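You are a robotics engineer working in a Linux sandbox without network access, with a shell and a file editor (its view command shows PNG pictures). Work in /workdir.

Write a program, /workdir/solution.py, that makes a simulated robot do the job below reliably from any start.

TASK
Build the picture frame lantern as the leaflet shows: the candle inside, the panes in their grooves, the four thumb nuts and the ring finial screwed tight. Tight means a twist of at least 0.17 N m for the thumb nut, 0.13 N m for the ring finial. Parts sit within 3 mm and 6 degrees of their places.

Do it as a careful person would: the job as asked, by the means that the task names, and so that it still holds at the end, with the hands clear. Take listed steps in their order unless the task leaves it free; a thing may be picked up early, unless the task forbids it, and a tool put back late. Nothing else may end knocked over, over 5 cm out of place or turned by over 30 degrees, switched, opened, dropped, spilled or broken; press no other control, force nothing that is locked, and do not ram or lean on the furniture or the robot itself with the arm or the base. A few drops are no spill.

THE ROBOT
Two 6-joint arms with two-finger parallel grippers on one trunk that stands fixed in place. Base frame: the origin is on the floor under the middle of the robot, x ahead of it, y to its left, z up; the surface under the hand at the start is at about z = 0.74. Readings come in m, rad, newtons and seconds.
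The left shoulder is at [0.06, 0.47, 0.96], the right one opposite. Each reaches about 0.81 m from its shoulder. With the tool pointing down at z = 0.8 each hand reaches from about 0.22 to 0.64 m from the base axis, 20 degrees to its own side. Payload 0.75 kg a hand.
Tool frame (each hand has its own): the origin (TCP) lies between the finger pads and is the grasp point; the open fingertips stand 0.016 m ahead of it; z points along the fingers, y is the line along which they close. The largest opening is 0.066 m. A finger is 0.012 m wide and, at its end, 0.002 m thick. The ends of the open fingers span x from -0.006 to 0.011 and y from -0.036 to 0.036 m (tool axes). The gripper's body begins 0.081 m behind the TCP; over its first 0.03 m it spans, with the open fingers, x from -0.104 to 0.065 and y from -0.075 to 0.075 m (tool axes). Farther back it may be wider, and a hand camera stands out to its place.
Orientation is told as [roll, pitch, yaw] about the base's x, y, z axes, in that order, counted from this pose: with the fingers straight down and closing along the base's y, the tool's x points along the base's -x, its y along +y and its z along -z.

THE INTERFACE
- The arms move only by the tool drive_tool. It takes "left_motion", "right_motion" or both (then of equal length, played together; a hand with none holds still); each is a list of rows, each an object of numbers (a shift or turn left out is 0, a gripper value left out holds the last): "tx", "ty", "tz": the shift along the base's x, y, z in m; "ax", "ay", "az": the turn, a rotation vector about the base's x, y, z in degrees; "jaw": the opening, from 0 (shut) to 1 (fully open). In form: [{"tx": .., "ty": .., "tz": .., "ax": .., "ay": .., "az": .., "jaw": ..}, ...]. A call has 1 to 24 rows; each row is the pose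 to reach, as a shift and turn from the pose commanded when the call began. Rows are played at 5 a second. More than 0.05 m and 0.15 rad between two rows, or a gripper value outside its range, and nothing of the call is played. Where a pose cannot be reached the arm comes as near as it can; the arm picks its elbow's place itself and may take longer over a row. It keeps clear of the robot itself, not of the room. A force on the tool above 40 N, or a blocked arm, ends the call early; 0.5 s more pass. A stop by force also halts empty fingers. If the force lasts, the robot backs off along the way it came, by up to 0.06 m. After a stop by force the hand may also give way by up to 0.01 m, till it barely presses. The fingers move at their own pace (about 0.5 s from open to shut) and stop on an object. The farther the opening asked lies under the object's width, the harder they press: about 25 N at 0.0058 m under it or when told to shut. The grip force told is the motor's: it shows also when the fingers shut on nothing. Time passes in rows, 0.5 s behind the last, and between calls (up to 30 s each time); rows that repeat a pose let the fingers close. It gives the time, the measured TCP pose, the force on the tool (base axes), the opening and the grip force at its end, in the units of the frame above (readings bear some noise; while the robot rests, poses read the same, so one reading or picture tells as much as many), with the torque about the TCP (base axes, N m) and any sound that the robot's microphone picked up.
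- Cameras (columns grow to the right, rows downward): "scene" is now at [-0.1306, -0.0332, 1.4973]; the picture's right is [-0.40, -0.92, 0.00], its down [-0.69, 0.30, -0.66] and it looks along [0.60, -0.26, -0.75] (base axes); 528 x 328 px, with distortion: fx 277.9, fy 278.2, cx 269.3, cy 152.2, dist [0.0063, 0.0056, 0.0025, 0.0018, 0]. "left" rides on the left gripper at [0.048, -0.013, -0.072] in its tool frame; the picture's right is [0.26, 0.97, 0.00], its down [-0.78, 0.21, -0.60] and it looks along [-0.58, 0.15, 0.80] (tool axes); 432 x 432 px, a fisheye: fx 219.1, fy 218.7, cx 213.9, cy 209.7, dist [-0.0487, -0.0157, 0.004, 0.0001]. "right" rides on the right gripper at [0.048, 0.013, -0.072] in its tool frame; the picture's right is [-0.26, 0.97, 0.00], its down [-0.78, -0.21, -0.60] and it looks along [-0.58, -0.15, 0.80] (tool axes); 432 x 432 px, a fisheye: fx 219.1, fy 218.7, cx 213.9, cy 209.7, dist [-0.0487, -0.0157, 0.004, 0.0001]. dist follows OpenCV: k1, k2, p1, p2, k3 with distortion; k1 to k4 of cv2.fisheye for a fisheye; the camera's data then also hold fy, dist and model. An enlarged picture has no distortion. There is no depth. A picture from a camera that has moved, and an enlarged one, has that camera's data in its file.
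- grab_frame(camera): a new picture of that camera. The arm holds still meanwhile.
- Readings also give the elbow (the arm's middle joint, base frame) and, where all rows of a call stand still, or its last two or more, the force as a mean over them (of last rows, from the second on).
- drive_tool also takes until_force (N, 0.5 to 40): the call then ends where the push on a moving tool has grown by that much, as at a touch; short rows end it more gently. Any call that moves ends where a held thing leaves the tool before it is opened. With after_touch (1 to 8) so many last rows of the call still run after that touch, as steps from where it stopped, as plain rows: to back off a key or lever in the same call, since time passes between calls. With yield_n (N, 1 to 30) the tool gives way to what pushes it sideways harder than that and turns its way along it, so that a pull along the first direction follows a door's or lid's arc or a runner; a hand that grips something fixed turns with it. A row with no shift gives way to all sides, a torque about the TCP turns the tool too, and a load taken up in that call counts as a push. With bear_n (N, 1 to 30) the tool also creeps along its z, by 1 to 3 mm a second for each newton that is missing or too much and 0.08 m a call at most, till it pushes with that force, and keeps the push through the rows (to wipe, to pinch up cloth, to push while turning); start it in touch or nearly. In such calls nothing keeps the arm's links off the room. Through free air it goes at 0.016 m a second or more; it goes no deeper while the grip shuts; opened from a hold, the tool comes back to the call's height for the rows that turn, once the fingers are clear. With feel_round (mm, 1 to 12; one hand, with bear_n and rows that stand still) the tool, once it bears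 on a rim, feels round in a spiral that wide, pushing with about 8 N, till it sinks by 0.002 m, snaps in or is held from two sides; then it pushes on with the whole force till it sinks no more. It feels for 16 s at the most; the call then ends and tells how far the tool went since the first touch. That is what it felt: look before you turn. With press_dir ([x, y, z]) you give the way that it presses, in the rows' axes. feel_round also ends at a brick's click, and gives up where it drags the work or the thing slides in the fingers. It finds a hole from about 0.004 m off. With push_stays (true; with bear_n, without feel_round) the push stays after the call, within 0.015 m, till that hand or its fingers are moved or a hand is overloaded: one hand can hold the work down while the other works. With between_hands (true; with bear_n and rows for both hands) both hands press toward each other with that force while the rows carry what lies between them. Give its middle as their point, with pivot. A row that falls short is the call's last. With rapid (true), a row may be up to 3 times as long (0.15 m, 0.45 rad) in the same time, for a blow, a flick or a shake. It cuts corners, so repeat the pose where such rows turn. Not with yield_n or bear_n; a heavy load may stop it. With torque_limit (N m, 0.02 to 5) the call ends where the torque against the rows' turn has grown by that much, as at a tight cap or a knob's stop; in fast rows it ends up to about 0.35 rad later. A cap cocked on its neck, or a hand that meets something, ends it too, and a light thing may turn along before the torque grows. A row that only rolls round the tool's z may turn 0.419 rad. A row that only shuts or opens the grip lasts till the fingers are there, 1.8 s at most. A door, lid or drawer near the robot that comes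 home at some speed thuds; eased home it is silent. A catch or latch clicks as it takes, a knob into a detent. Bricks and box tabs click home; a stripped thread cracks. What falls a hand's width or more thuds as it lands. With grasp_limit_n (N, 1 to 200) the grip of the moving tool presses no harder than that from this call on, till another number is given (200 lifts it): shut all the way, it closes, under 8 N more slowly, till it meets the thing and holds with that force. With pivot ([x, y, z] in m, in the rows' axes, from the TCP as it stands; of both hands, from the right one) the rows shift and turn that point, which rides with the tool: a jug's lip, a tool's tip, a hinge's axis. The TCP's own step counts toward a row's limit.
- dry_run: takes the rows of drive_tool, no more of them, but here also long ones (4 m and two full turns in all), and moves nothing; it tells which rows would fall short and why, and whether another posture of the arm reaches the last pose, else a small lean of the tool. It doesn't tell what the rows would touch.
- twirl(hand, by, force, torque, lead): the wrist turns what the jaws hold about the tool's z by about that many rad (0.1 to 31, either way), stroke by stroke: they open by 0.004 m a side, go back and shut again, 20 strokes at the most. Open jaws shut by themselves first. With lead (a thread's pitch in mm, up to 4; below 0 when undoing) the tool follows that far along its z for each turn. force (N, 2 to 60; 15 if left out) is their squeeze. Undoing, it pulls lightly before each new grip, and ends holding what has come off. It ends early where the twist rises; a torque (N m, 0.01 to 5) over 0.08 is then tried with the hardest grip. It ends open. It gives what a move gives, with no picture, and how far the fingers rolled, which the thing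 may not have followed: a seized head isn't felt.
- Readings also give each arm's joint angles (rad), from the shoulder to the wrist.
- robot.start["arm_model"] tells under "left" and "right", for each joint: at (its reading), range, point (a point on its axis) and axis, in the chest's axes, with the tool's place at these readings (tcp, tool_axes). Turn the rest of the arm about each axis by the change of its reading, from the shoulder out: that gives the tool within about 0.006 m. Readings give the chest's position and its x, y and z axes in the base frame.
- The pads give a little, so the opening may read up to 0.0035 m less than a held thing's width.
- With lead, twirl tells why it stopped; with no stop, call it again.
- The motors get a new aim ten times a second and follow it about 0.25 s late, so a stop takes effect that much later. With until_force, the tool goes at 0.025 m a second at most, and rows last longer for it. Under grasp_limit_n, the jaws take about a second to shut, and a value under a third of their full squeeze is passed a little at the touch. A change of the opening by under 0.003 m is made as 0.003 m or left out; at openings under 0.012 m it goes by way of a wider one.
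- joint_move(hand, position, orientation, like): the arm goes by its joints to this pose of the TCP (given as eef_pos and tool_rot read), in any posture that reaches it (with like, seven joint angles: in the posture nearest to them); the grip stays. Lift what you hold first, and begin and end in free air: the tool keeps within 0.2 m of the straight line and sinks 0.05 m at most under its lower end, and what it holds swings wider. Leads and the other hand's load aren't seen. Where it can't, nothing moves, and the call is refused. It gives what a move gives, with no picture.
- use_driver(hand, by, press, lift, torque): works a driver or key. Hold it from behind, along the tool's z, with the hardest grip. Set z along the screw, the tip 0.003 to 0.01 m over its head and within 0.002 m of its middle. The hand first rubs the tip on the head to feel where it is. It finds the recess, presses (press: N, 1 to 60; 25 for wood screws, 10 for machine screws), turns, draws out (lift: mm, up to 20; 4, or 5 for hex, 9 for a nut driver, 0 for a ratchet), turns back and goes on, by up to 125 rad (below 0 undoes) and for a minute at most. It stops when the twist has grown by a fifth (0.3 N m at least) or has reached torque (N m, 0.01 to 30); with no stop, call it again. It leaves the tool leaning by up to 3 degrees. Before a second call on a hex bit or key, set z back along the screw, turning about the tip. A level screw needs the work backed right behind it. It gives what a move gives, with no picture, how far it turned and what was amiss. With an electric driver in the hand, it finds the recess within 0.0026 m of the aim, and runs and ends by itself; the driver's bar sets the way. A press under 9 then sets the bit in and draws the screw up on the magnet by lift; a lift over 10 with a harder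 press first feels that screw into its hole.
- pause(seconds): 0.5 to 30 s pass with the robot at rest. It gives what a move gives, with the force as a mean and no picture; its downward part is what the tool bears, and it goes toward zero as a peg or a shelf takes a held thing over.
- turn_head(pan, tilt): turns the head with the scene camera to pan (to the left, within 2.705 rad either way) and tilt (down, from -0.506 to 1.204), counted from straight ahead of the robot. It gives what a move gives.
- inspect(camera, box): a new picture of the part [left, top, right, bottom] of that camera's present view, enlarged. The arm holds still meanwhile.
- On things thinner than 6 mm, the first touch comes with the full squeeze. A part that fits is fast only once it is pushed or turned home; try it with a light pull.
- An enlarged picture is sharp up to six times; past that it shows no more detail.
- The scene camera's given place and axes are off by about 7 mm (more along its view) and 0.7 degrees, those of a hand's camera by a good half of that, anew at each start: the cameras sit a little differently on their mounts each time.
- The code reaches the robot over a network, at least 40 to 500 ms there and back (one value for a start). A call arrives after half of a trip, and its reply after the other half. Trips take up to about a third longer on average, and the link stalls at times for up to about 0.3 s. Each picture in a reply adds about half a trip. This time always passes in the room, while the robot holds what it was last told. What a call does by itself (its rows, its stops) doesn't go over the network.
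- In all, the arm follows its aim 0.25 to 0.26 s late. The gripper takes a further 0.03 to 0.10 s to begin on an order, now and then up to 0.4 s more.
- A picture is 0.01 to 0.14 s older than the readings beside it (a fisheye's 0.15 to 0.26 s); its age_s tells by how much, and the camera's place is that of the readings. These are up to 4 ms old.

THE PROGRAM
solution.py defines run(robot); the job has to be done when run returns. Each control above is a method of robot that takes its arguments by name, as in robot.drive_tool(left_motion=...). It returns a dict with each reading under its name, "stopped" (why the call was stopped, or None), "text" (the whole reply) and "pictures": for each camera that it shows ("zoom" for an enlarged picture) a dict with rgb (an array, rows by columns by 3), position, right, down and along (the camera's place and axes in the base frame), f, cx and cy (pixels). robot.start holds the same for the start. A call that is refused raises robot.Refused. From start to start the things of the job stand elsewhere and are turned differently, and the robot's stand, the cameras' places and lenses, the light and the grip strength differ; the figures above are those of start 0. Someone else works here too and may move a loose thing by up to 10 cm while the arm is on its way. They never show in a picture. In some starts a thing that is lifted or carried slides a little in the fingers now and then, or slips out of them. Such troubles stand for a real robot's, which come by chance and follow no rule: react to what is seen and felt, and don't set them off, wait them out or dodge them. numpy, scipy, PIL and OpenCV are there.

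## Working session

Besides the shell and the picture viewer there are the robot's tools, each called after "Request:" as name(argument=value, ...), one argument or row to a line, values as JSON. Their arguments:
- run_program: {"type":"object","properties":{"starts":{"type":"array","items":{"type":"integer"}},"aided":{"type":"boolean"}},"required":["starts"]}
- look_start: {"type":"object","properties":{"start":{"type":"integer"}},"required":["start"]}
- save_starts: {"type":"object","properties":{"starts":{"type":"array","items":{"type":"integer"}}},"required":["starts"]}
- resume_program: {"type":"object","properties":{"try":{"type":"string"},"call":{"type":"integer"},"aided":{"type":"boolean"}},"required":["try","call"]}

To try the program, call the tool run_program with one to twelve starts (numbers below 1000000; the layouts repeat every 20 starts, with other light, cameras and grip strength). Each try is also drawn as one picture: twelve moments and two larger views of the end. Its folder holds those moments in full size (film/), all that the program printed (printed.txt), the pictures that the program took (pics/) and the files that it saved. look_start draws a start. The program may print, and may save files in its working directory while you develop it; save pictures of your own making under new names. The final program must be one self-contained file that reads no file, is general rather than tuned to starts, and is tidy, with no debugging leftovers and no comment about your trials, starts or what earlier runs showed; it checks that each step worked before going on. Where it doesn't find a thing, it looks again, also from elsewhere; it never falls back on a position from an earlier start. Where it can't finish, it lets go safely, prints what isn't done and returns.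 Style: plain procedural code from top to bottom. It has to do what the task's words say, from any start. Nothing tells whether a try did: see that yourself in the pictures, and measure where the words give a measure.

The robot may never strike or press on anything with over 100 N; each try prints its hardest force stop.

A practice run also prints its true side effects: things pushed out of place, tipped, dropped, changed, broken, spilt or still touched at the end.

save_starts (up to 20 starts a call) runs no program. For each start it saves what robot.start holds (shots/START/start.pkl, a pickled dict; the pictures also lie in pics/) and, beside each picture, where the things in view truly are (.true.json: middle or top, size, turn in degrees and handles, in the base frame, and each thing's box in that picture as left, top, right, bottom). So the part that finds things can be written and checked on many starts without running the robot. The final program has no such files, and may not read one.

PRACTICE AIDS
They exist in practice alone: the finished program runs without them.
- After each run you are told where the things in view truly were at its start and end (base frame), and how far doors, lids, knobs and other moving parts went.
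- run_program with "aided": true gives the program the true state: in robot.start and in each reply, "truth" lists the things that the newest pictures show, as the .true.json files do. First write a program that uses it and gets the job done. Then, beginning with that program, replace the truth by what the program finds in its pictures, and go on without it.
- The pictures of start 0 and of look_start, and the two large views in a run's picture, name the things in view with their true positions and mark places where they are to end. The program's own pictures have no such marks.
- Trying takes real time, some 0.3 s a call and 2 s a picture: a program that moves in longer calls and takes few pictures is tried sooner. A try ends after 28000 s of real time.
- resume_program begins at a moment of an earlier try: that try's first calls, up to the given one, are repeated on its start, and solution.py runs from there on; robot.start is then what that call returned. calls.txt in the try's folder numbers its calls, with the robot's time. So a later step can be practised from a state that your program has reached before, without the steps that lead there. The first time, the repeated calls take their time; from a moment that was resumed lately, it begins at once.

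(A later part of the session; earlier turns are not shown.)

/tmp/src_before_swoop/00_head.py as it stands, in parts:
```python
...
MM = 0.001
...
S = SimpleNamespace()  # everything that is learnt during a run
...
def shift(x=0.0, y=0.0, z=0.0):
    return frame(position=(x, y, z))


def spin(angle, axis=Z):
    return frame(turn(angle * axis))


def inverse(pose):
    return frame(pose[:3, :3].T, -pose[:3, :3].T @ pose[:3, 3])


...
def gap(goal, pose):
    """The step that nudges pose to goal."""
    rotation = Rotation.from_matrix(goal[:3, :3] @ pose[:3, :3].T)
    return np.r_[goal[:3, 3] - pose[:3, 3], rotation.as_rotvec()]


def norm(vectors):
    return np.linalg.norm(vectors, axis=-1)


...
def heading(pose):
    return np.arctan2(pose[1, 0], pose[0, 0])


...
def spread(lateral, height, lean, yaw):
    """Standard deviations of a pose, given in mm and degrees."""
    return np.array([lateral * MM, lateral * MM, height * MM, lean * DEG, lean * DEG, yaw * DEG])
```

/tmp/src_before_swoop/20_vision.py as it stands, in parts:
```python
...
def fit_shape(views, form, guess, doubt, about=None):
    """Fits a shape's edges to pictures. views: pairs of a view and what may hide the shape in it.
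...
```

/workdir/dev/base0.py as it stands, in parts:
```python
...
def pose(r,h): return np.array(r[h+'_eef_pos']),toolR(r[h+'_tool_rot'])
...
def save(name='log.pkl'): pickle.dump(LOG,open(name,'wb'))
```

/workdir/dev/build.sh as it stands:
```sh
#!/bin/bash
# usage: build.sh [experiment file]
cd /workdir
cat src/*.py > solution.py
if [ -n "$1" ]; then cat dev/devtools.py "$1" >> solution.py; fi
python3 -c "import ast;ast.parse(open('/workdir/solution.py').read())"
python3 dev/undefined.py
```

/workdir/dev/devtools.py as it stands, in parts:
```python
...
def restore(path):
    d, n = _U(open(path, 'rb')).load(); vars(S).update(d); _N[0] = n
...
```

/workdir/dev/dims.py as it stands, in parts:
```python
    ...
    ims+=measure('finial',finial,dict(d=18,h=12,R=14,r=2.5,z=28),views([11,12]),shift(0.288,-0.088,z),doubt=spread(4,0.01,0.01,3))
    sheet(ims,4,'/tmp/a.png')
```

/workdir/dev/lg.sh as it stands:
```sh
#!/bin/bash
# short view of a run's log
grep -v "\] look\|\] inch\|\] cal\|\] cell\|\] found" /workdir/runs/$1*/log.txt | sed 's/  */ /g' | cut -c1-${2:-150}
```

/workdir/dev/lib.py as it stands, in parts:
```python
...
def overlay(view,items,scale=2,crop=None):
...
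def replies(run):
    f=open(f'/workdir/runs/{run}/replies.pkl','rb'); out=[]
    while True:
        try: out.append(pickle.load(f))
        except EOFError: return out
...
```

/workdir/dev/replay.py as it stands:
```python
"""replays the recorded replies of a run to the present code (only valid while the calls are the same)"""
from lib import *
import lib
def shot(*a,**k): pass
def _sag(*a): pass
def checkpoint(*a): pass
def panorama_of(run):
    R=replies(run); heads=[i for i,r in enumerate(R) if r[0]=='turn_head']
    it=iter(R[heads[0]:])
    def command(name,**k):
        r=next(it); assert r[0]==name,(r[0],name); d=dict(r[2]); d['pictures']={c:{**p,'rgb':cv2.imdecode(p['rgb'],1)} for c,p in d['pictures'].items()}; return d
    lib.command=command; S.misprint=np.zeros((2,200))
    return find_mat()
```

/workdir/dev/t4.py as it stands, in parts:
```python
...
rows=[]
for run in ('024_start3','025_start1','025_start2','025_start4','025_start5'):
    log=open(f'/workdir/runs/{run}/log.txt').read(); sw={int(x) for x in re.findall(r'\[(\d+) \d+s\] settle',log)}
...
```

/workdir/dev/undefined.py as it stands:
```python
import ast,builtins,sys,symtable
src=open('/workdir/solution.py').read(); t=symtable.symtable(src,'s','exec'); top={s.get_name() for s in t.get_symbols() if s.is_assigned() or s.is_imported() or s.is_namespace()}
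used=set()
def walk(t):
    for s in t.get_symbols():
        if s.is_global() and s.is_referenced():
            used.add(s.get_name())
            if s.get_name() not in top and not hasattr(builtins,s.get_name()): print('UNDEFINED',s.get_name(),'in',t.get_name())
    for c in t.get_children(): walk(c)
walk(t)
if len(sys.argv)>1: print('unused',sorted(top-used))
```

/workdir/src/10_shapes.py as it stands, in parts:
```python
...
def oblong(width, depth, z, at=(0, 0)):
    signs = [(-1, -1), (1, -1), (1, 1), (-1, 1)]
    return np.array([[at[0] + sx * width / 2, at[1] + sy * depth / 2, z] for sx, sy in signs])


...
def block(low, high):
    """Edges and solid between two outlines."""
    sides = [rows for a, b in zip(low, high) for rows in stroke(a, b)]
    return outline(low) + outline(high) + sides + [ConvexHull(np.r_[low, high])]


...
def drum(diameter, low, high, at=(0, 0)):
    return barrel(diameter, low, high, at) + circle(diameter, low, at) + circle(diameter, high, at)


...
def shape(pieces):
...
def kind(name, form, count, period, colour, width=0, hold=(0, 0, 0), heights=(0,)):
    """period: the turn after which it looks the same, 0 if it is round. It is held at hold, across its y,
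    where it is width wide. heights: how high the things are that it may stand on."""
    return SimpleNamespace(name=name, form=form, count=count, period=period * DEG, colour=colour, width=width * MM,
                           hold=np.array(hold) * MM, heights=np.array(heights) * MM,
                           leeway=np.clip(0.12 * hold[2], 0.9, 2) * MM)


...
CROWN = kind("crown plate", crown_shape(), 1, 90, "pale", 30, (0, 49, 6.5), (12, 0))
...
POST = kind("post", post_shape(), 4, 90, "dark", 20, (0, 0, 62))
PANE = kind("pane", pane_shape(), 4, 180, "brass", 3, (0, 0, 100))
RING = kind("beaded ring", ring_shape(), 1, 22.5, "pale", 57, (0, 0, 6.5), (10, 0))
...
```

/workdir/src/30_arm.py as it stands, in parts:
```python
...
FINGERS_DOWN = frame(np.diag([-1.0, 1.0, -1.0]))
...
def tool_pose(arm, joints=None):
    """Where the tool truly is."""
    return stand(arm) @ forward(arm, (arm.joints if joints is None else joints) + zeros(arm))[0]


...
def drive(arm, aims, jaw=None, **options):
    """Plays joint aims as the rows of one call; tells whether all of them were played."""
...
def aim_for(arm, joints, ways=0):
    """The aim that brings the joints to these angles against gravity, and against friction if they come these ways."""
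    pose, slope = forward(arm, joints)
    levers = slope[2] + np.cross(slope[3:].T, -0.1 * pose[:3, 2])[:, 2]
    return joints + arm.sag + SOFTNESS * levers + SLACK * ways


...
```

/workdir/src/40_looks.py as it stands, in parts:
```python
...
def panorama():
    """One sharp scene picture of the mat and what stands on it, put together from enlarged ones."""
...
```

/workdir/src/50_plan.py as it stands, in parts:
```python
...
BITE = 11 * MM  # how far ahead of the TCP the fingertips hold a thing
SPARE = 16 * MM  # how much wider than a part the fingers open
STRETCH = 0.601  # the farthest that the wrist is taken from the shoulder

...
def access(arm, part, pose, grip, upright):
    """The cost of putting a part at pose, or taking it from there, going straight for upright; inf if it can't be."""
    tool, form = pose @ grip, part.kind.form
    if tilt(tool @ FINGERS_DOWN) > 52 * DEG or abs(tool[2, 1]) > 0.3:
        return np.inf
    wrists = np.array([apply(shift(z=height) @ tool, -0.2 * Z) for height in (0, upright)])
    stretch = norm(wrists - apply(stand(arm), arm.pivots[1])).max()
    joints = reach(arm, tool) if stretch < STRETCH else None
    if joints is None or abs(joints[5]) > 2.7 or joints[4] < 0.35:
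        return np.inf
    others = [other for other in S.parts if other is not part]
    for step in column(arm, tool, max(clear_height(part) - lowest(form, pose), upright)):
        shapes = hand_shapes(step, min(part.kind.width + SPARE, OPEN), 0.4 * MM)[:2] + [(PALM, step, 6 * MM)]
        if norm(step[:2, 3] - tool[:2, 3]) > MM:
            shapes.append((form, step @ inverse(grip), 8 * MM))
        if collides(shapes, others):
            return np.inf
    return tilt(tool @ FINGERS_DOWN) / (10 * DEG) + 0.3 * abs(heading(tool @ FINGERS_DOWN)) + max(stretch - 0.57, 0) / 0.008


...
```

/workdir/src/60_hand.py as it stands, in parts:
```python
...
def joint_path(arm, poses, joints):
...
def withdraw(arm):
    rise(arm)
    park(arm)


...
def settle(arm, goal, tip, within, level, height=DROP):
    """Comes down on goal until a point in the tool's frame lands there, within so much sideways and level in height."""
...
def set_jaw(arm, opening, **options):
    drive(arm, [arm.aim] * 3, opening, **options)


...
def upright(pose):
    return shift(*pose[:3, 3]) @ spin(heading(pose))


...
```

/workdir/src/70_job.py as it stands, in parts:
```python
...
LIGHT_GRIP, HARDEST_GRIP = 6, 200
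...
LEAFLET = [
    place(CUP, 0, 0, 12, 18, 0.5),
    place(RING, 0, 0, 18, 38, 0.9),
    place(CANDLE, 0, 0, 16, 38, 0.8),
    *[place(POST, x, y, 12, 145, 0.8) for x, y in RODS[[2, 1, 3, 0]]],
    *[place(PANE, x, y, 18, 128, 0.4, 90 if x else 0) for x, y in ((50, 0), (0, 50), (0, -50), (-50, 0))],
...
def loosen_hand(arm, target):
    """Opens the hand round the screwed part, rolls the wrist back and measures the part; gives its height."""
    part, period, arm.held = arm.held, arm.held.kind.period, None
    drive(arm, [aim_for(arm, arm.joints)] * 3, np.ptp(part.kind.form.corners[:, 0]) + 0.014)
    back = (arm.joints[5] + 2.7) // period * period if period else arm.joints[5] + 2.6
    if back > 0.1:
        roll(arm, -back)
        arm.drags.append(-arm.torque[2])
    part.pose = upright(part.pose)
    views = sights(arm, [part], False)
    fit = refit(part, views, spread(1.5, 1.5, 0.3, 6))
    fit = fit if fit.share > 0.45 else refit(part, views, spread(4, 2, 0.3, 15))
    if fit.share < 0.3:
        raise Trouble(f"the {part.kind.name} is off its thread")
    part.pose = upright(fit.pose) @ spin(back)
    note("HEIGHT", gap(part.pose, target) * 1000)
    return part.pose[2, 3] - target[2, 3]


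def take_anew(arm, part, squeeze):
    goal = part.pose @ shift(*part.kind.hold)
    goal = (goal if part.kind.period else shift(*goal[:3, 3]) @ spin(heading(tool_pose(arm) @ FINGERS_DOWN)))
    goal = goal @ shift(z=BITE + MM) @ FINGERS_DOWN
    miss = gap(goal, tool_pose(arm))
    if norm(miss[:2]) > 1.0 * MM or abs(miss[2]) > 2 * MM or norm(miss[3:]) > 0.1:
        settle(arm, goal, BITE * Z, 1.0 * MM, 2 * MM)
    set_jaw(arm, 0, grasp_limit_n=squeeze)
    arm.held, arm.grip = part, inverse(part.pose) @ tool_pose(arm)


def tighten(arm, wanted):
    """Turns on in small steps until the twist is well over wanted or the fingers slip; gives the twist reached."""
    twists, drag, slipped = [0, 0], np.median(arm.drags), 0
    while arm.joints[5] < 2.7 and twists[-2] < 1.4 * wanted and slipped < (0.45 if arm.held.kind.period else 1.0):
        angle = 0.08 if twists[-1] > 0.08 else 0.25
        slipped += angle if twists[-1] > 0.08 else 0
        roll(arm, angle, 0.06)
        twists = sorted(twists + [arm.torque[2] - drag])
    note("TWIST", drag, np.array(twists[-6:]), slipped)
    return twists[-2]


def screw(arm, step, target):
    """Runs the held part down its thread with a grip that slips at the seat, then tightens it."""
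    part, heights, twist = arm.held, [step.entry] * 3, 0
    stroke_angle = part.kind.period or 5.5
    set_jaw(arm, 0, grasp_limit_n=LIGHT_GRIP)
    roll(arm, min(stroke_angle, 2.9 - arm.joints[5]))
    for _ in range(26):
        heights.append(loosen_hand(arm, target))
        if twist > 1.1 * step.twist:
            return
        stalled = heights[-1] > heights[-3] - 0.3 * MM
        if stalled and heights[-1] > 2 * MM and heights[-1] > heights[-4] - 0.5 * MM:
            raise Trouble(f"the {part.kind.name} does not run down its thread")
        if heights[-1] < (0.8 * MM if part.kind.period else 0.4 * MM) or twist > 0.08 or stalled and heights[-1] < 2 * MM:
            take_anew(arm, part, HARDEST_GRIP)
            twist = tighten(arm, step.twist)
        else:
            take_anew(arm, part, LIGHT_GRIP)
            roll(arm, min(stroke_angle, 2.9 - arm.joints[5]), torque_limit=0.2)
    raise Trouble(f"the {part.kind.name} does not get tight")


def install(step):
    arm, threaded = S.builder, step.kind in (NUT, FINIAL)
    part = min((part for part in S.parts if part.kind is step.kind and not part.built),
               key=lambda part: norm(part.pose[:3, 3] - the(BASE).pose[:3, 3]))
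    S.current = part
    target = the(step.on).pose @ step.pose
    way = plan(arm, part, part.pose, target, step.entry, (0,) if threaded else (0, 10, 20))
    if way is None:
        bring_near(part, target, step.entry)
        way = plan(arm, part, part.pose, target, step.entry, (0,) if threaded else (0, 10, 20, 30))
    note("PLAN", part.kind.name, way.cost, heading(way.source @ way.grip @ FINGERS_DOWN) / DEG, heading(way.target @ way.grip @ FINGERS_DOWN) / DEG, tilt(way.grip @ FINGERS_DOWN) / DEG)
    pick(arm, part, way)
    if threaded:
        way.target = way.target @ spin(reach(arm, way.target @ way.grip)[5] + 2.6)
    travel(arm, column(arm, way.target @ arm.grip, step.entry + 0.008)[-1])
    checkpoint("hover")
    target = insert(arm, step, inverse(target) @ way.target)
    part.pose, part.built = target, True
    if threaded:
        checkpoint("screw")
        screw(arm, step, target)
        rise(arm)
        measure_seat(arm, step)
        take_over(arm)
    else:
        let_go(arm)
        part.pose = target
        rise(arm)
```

```bash
cd /workdir; python3 - <<'E'
p='src/50_plan.py'; s=open(p).read()
s=s.replace("STRETCH = 0.601","STRETCH = 0.594").replace("max(stretch - 0.57, 0) / 0.008","max(stretch - 0.565, 0) / 0.008")
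open(p,'w').write(s)
p='src/70_job.py'; s=open(p).read()
s=s.replace("(0,) if threaded else (0, 10, 20))\n    if way is None","(0,) if threaded else (0, 10, 20, 30))\n    if way is None")
s=s.replace('''    drive(arm, [aim_for(arm, arm.joints)] * 3, np.ptp(part.kind.form.corners[:, 0]) + 0.014)
''','''    drive(arm, [np.r_[arm.anchor[:5], arm.joints[5]]] * 3, np.ptp(part.kind.form.corners[:, 0]) + 0.014)
''')
a=s.index("def take_anew"); b=s.index("def tighten")
s=s[:a]+'''def take_anew(arm, part, target, squeeze):
    """Grips the screwed part again. The hand leans toward its place, so that the lantern does not wander."""
    goal = part.pose @ shift(*part.kind.hold)
    goal = (goal if part.kind.period else shift(*goal[:3, 3]) @ spin(heading(tool_pose(arm) @ FINGERS_DOWN)))
    goal = goal @ shift(z=BITE + MM) @ FINGERS_DOWN
    miss = gap(goal, tool_pose(arm))
    if norm(miss[:2]) > 1.2 * MM or abs(miss[2]) > 2 * MM or norm(miss[3:]) > 0.1:
        settle(arm, goal, BITE * Z, 1.0 * MM, 2 * MM)
    homeward = np.clip(gap(target, part.pose)[:2] / 2, -MM, MM)
    arm.anchor = aim_for(arm, joint_path(arm, [shift(*homeward, -MM) @ goal], arm.joints)[0])
    drive(arm, [arm.anchor] * 3, 0, grasp_limit_n=squeeze)
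    arm.held, arm.grip = part, inverse(part.pose) @ tool_pose(arm)


'''+s[b:]
s=s.replace("take_anew(arm, part, HARDEST","take_anew(arm, part, target, HARDEST").replace("take_anew(arm, part, LIGHT","take_anew(arm, part, target, LIGHT")
s=s.replace('''    set_jaw(arm, 0, grasp_limit_n=LIGHT_GRIP)
''','''    arm.anchor = aim_for(arm, joint_path(arm, [shift(z=-3 * MM) @ tool_pose(arm)], arm.joints)[0])
    drive(arm, [arm.anchor] * 3, 0, grasp_limit_n=LIGHT_GRIP)
''')
open(p,'w').write(s)
E
cat > dev/e5.py <<'E'
def run(robot):
    S.robot=robot; restore('/workdir/runs/029_start4/cp_0828_step16.pkl'); arm=S.builder
    while S.done<19:
        checkpoint(f'step{S.done}'); install(LEAFLET[S.done]); S.done+=1
    for a in S.arms: withdraw(a)
E
ls runs/029_start4/cp* | tail -2; dev/build.sh dev/e5.py
```

```text
runs/029_start4/cp_0778_screw.pkl
runs/029_start4/cp_0828_step16.pkl
```

Request:
resume_program(
  try="029_start4",
  call=828,
)

```text
start 4: the program crashed; ended at 1487 s after 129 calls; force stops 0; side effects: none; picture: runs/030_start4/film.png
truly, at the start (base frame, m): candle cup middle [0.353, 0.108, 0.759], turned -90.0 degrees; beaded ring middle [0.383, 0.008, 0.761], turned -90.0 degrees; unlit candle middle [0.353, 0.188, 0.776], turned -90.0 degrees; grooved post middle [0.368, -0.297, 0.804], turned -90.0 degrees; framed pane middle [0.488, -0.316, 0.8], turned 0.0 degrees; grooved post middle [0.368, -0.357, 0.804], turned -90.0 degrees; framed pane middle [0.488, -0.371, 0.8], turned 0.0 degrees; grooved post middle [0.368, -0.417, 0.804], turned -90.0 degrees; framed pane middle [0.488, -0.426, 0.8], turned 0.0 degrees; grooved post middle [0.368, -0.477, 0.804], turned -90.0 degrees; framed pane middle [0.488, -0.481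, 0.8], turned 0.0 degrees; lantern crown plate middle [0.478, 0.158, 0.762], turned -90.0 degrees; lantern roof middle [0.498, 0.008, 0.781], turned -90.0 degrees; round hood middle [0.288, 0.008, 0.752], turned -90.0 degrees; thumb nut middle [0.283, -0.297, 0.754], turned -90.0 degrees; thumb nut middle [0.283, -0.357, 0.754], turned -90.0 degrees
truly, at the end (base frame, m): candle cup middle [0.421, -0.168, 0.771], turned -92.0 degrees; beaded ring middle [0.421, -0.168, 0.769], turned -83.0 degrees; unlit candle middle [0.422, -0.167, 0.792], turned -94.0 degrees; grooved post middle [0.474, -0.122, 0.816], turned -95.0 degrees; framed pane middle [0.47, -0.172, 0.818], turned 86.0 degrees; grooved post middle [0.467, -0.222, 0.816], turned -95.0 degrees; framed pane middle [0.425, -0.118, 0.818], turned -4.0 degrees; grooved post middle [0.374, -0.115, 0.816], turned -92.0 degrees; grooved post middle [0.367, -0.214, 0.816], turned -94.0 degrees; framed pane middle [0.371, -0.165, 0.818], turned -95.0 degrees; lantern crown plate middle [0.421, -0.168, 0.878], turned 176.0 degrees; lantern roof middle [0.422, -0.167, 0.91], turned -94.0 degrees; round hood middle [0.422, -0.168, 0.93], turned -95.0 degrees; thumb nut middle [0.474, -0.122, 0.89], turned 96.0 degrees; thumb nut middle [0.467, -0.222, 0.89], turned 85.0 degrees; thumb nut middle [0.374, -0.115, 0.89], turned 104.0 degrees
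Traceback (most recent call last):
  File "solution.py", line 1618, in run
    checkpoint(f'step{S.done}'); install(LEAFLET[S.done]); S.done+=1
                                 ~~~~~~~^^^^^^^^^^^^^^^^^
  File "solution.py", line 1567, in install
    screw(arm, step, target)
    ~~~~~^^^^^^^^^^^^^^^^^^^
  File "solution.py", line 1542, in screw
    take_anew(arm, part, target, LIGHT_GRIP)
    ~~~~~~~~~^^^^^^^^^^^^^^^^^^^^^^^^^^^^^^^
  File "solution.py", line 1505, in take_anew
    settle(arm, goal, BITE * Z, 1.0 * MM, 2 * MM)
    ~~~~~~^^^^^^^^^^^^^^^^^^^^^^^^^^^^^^^^^^^^^^^
  File "solution.py", line 1182, in settle
    learn_sag(arm, swoop(arm, goal, DROP if attempt else height))
                   ~~~~~^^^^^^^^^^^^^^^^^^^^^^^^^^^^^^^^^^^^^^^^
  File "solution.py", line 1174, in swoop
    if not drive(arm, aims[first:first + 23] + aims[first:first + 23][-1:]):
           ~~~~~^^^^^^^^^^^^^^^^^^^^^^^^^^^^^^^^^^^^^^^^^^^^^^^^^^^^^^^^^^^
  File "solution.py", line 619, in drive
    reply = command("drive_tool", **{arm.name + "_motion": rows}, **options)
  File "solution.py", line 1585, in command
    r = _command(name, **k); _N[0] += 1; _keep(name, k, r); _N[1] = r.get('time_s', _N[1])
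  File "solution.py", line 601, in command
    reply = getattr(S.robot, name)(**arguments)
Refused: row 1 steps farther than a row can; nothing moved
```

```bash
cd /workdir; dev/lg.sh 030 130 | grep -v "take_over\|roll\|\] grip" | cut -d' ' -f1,3-
```

```text
[828 PLAN roof 8.32 0.82 -3.1 30.0
[834 fit roof [0.79 0.82] [ 0.09 0.14 -0.07 1.48 -0.48 0.39]
[835 settle 0 [ 0.95 -1.11 -1.22 -2.42 -3.03 1.14] [ 0.13 2.95 -7.41 -1.97 4.66 0.41]
[836 settle 1 [-1.23 -0.66 -0.34 -0.37 4.06 3.94] [-0.04 -1.09 1.94 0.07 1.19 -1.27]
[837 settle 2 [ 0.07 0.39 0.25 2.53 3.49 -0.52] [-0.65 -0.34 -0.88 3.55 2.45 -3.34]
[838 closed roof 27.2 32.8
[840 fit roof [0.75] [ 0.15 -0.61 0.09 -2.94 2.21 3.7 ]
[845 fit roof [0.73 0.48] [ 0.15 0.06 0.03 0.38 -4.83 0.28]
[845 fit roof [0.73 0.48] [ 0.16 0.06 0.06 0.2 -5.73 0.29]
[847 seat [0.65 0.62] [ 0.35 -0.12 -0.01 -0.05 -0.09 0.82]
[848 settle 0 [-0.01 2.19 0.79 8.02 -2.94 1.94] [ 0.32 -2.69 -1.68 -0.3 2.6 0.41]
[849 settle 1 [ 0.63 0.87 -0.31 3.37 -0.76 1.06] [-0.22 -1.9 -2.06 0.07 -0.11 0.39]
[850 dip [ 0.8 0.69 -6.71 2.53 -5.74 0.99] [-0.6 -0.7 4.8]
[853 fit roof [0.73 0.26] [-0.15 0.01 0.03 0.07 2.81 0.64]
[853 fit roof [0.73 0.26] [-0.16 0.01 0.04 0.12 2.96 0.74]
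[853 PLACED roof [ 0.52 0.13 -0.16 1.56 -1.69 0.12]
[856 PLAN hood 0.02 0.04 -3.1 0.0
[860 fit hood [0.68 0.73] [ 0.15 0.07 -0.25 1.28 -3.01 -0. ]
[861 settle 0 [ 0.59 -0.94 0.14 0.92 1.89 -2.48] [-1.78 -2.32 1.12 2.93 -2.42 -3.35]
[862 settle 0 [-0.5 0.17 -0.05 -4.11 -1.52 -0.33] [-0.44 -1.09 -1.27 0.76 0.58 -0.77]
[863 closed hood 44.5 32.9
[865 fit hood [0.67] [ 0.06 -1.31 -0.03 -1.75 -2.76 0. ]
[870 fit hood [0.56 0.43] [ 0.1 0.01 0. -1.76 3.96 0.01]
[870 fit hood [0.56 0.44] [ 0.11 -0. -0.01 -5.14 5.53 0.04]
[872 seat [0.52 0.6 ] [ 0.51 0.39 -0.38 -0.66 0.45 0.28]
[873 settle 0 [ 1.67 1.43 0.81 4.84 -5.37 0.11] [-0.48 -1. -7.67 0.89 0.34 -0.9 ]
[874 settle 1 [-0.58 -1.25 0.1 0.23 0.24 0.52] [-1.31 -3.69 -3.52 1.09 -1.06 -2.07]
[875 dip [ 0.67 0.52 -1.91 4.35 -8.26 1.79] [ 0.9 -1. 5.2]
[876 dip [ 1.18 0.81 -1.41 2.61 -6.8 0.73] [ 0.9 -0.1 8.2]
[880 fit hood [0.58 0.34] [-0.02 -0.02 0.02 -1.33 2.43 0. ]
[880 fit hood [0.58 0.36] [-0.06 -0.01 0.09 -3.31 5.33 0.01]
[882 seat [0.53 0.54] [-0.45 -0.14 -0.04 -2.12 0.12 -0.82]
[883 settle 0 [ 0.05 -0.98 -0.91 -2.38 4.47 -1.15] [-2.6 -5. 2.03 1.77 -0.25 -2.77]
[884 dip [ 0.09 -0.58 -4.7 -1.27 -2.76 0.8 ] [0.3 1. 1.5]
[885 lower -3.0 [-0.28 -0.04 -0.09 -0.64 0.92 0.5 ] [-0.2 -1.1 5. ]
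[888 fit hood [0.65 0.57] [-0.03 -0.01 0.08 0.56 3.2 -0. ]
[888 fit hood [0.65 0.57] [-0.08 -0.01 0.15 0.77 5.44 -0. ]
[888 PLACED hood [-0.54 0.12 0.18 0.08 4.01 2.11]
[902 relay right [ 0.26 -0.42 0.75] 4.47
[907 fit ring finial [0.69 0.62] [ 0.26 0.25 -0.26 -0.91 -3.97 2.99]
[908 settle 0 [ 0.74 2.4 1.59 3.54 -5.18 -2.81] [-2.01 -2.68 -1.94 0.88 -0.75 3.53]
[909 settle 1 [ 0.14 0.02 0.35 1.48 4.13 -0.36] [-3.19 -2.9 -2.61 3.21 0.03 1. ]
[910 closed ring finial 16.7 32.9
[912 fit ring finial [0.68] [-0.3 -0.25 -0. -0.91 0.38 2.27]
[918 fit ring finial [0.63 0.74] [ 0.02 -0.03 -0.12 -0.22 -5.23 -0.72]
[918 fit ring finial [0.63 0.8 ] [ 0.13 -0.05 -0.54 2.08 -7.66 -0.68]
[923 PLAN ring finial 0.02 0.55 -3.13 0.0
[927 fit ring finial [0.64 0.66] [-0.12 0.23 -0.23 -2.1 1.15 -1.94]
[928 settle 0 [ 1.5 -0.69 1.55 0.97 -8.24 0.73] [-5.17 -5.61 -1.35 1.7 0.37 -1.85]
[929 settle 1 [ 0.33 0.18 1.07 -2.71 0.08 7.03] [-3.23 -8.2 -2.47 -3.13 4.4 0.42]
[930 closed ring finial 16.6 33.2
[932 fit ring finial [0.71] [-0.27 -0.44 -0. -1.78 -1.85 -2.6 ]
[939 fit ring finial [0.72 0.47] [-0.01 0.03 0.12 -0.28 3.43 -0.52]
[939 fit ring finial [0.72 0.48] [ 0.01 0.03 0.21 0.39 4.84 -1.53]
[941 seat [0.55 0.65] [-0.02 0.23 -0.32 -0.53 -2.98 -1.27]
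[942 settle 0 [-1.48 1.76 0.64 1.05 -1.97 0.73] [-0.17 0.08 -0.44 -3.45 -0.64 3.1 ]
[943 settle 1 [-0.66 0.26 0.45 -0.83 -0.02 -3.05] [ 0.81 -0.51 -0.41 -3.86 0.28 5.95]
[944 dip [ 0.47 0.08 -2.4 -8.19 1.33 -5.5 ] [ 0.8 -1.2 6. ]
[949 fit ring finial [0.6] [ -1.87 -1.31 0.78 -2.39 0.75 193.28]
[949 HEIGHT [ 0.29 -0.57 6.21 4.67 2.28 195.34]
[950 settle 0 [-1.06 -0.26 -0.29 5.81 3.73 2.52] [-0.41 -2.91 4.03 0.35 -2.31 2.56]
[951 settle 1 [ 1.41 0.23 1.78 6.84 -3.85 1.94] [-2.08 -4.28 2.56 2.01 -3.94 -0.55]
[952 settle 2 [ 0.28 -0.03 -0.48 -0.2 -0.26 -1.53] [-2.25 -3.74 2.68 1.81 -4.64 0.23]
[956 fit ring finial [0.37] [-1.89 -1.23 -0.78 -1.28 -0.85 -0.71]
[956 fit ring finial [0.42] [ -2.17 -1.26 -0.26 1.58 -0.72 145.47]
[956 HEIGHT [ 0.41 0.16 5.77 3.73 -6.33 -2788.81]
```

```bash
cd /workdir/dev; cat > t5.py <<'E'
from replay import *
run='025_start2'; R=replies(run)
restore(sorted(glob.glob(f'/workdir/runs/{run}/cp_*step0.pkl'))[0]); first=[SimpleNamespace(kind=p.kind,pose=p.pose.copy()) for p in S.parts]
n=restore(sorted(glob.glob(f'/workdir/runs/{run}/cp_*trouble.pkl'))[0])
it=iter(R[n:])
def command(name,**k):
    r=next(it); d=dict(r[2]); d['pictures']={c:{**p,'rgb':cv2.imdecode(p['rgb'],1)} for c,p in d['pictures'].items()}; return d
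lib.command=command
v=panorama(); v.pose=S.scene.pose
def bar(w,d,lo,hi,at=(0,0)): return block(oblong(w,d,lo,at),oblong(w,d,hi,at))
def show(k,form,i=0):
    p=[p for p in first if p.kind is k][i].pose.copy(); p=upright(p); p[2,3]=S.grid[2,3]
    return form,p
ims=[]
cands={'holder':lambda a:shape(bar(a[0],a[1],0,a[2],(0,a[3]+a[1]/2))+bar(a[0],a[1],0,a[2],(0,-a[3]-a[1]/2))),
 'peg':lambda a:shape(drum(a[0],0,a[1])),
 'cross':lambda a:shape(bar(a[0],a[1],0,10)+bar(a[1],a[0],0,10)),
 'bars':lambda a:shape(bar(a[0],a[1],0,12,(0,a[2]))+bar(a[0],a[1],0,12,(0,-a[2])))}
for name,k,i,a,steps in (('holder',PANE,3,[70,8,14,1.8],[4,1,2,.3]),('holder',PANE,0,[70,8,14,1.8],[4,1,2,.3]),('peg',POST,1,[6,14],[.5,2]),('cross',RING,0,[72,10],[3,1]),('bars',CROWN,0,[140,10,20],[4,1,2])):
    a=np.array(a,float); _,p=show(k,None,i)
    if name=='cross': p=shift(*p[:3,3])@spin(heading(S.grid))
    if name=='bars': p=shift(*p[:3,3])@spin(heading(S.grid)+np.pi/2)
    def sc(a): return fit_shape([(v,[])],cands[name](a),p,spread(0.7,0.05,0.05,0.7))
    best=sc(a)
    for scale in (1,1,.5,.25):
        for j in range(len(a)):
            for d in (-2,-1,1,2):
                b=a.copy(); b[j]+=d*steps[j]*scale; f=sc(b)
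                if f.share>best.share: best,a=f,b
    print(name,a,best.share,gap(best.pose,p)*1000); ims.append(overlay(v,[(cands[name](a),best.pose,[])],3,400))
Image.fromarray(np.concatenate([np.concatenate(ims[:3],1),np.concatenate(ims[3:]+[0*ims[0]],1)])).save('/tmp/a.png')
E
python3 t5.py
```

```text
holder [61.    7.   16.5   2.02] 0.6881298578519959 [-0.57 -1.42  0.    0.03 -0.02  2.17]
holder [65.    7.   19.5   1.88] 0.704205949435573 [-0.32 -1.53  0.    0.   -0.01  2.92]
peg [ 5.  12.5] 0.5564329045338873 [ 0.33  0.17  0.    0.   -0.   -0.  ]
cross [70.5  11.75] 0.4463279662645101 [-0.54 -0.21 -0.    0.01 -0.    0.54]
bars [139.    10.25  20.  ] 0.6727624180687545 [-0.1   0.03 -0.    0.01  0.03  0.29]
```

View /tmp/a.png

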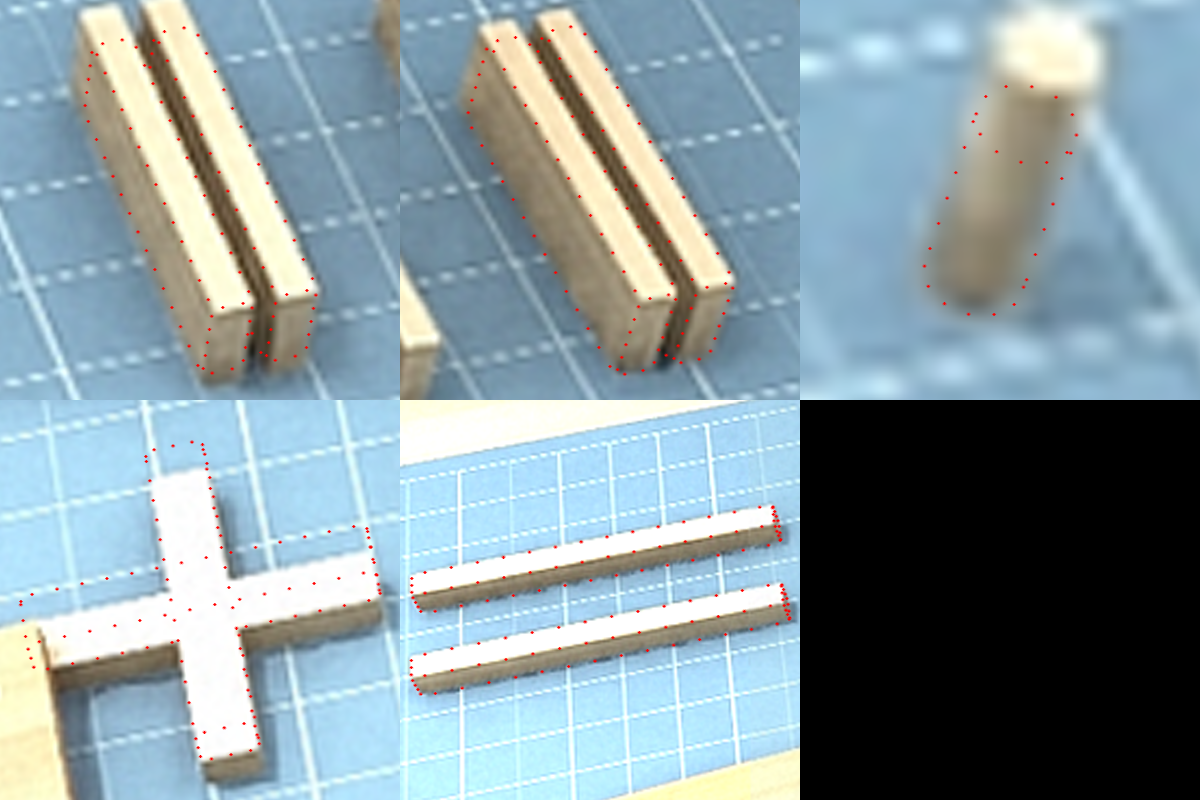

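```bash
cd /workdir; ls; ls src dev; wc -l src/*.py dev/*.py; cat dev/build.sh
```

```text
dev
pics
runs
shots
solution.py
src
start0
dev:
an1.py
an2.py
an3.py
base0.py
base1.py
build.sh
cal1.py
cfg.txt
devtools.py
dims.py
e1.py
e2.py
e3.py
e4.py
e5.py
e6.py
e7.py
e8.py
k1.py
lg.sh
lib.py
mock.py
mont.py
plot.py
prep6.py
replay.py
t1.py
t2.py
t3.py
t4.py
t5.py
undefined.py
v0.py
v1.py

src:
00_head.py
10_shapes.py
20_vision.py
30_arm.py
40_looks.py
50_plan.py
60_hand.py
70_job.py
    89 src/00_head.py
   162 src/10_shapes.py
   241 src/20_vision.py
   207 src/30_arm.py
   308 src/40_looks.py
   103 src/50_plan.py
   212 src/60_hand.py
   252 src/70_job.py
    15 dev/an1.py
    29 dev/an2.py
     4 dev/an3.py
    41 dev/base0.py
     0 dev/base1.py
    36 dev/cal1.py
    40 dev/devtools.py
    80 dev/dims.py
    23 dev/e1.py
    41 dev/e2.py
     9 dev/e3.py
    27 dev/e4.py
     5 dev/e5.py
    25 dev/e6.py
    19 dev/e7.py
    12 dev/e8.py
    24 dev/k1.py
    39 dev/lib.py
    29 dev/mock.py
    12 dev/mont.py
    20 dev/plot.py
    26 dev/prep6.py
    13 dev/replay.py
    11 dev/t1.py
     7 dev/t2.py
    32 dev/t3.py
    16 dev/t4.py
    31 dev/t5.py
    11 dev/undefined.py
    16 dev/v0.py
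    83 dev/v1.py
  2350 total
#!/bin/bash
# usage: build.sh [experiment file]
cd /workdir
cat src/*.py > solution.py
if [ -n "$1" ]; then cat dev/devtools.py "$1" >> solution.py; fi
python3 -c "import ast;ast.parse(open('/workdir/solution.py').read())"
python3 dev/undefined.py
```

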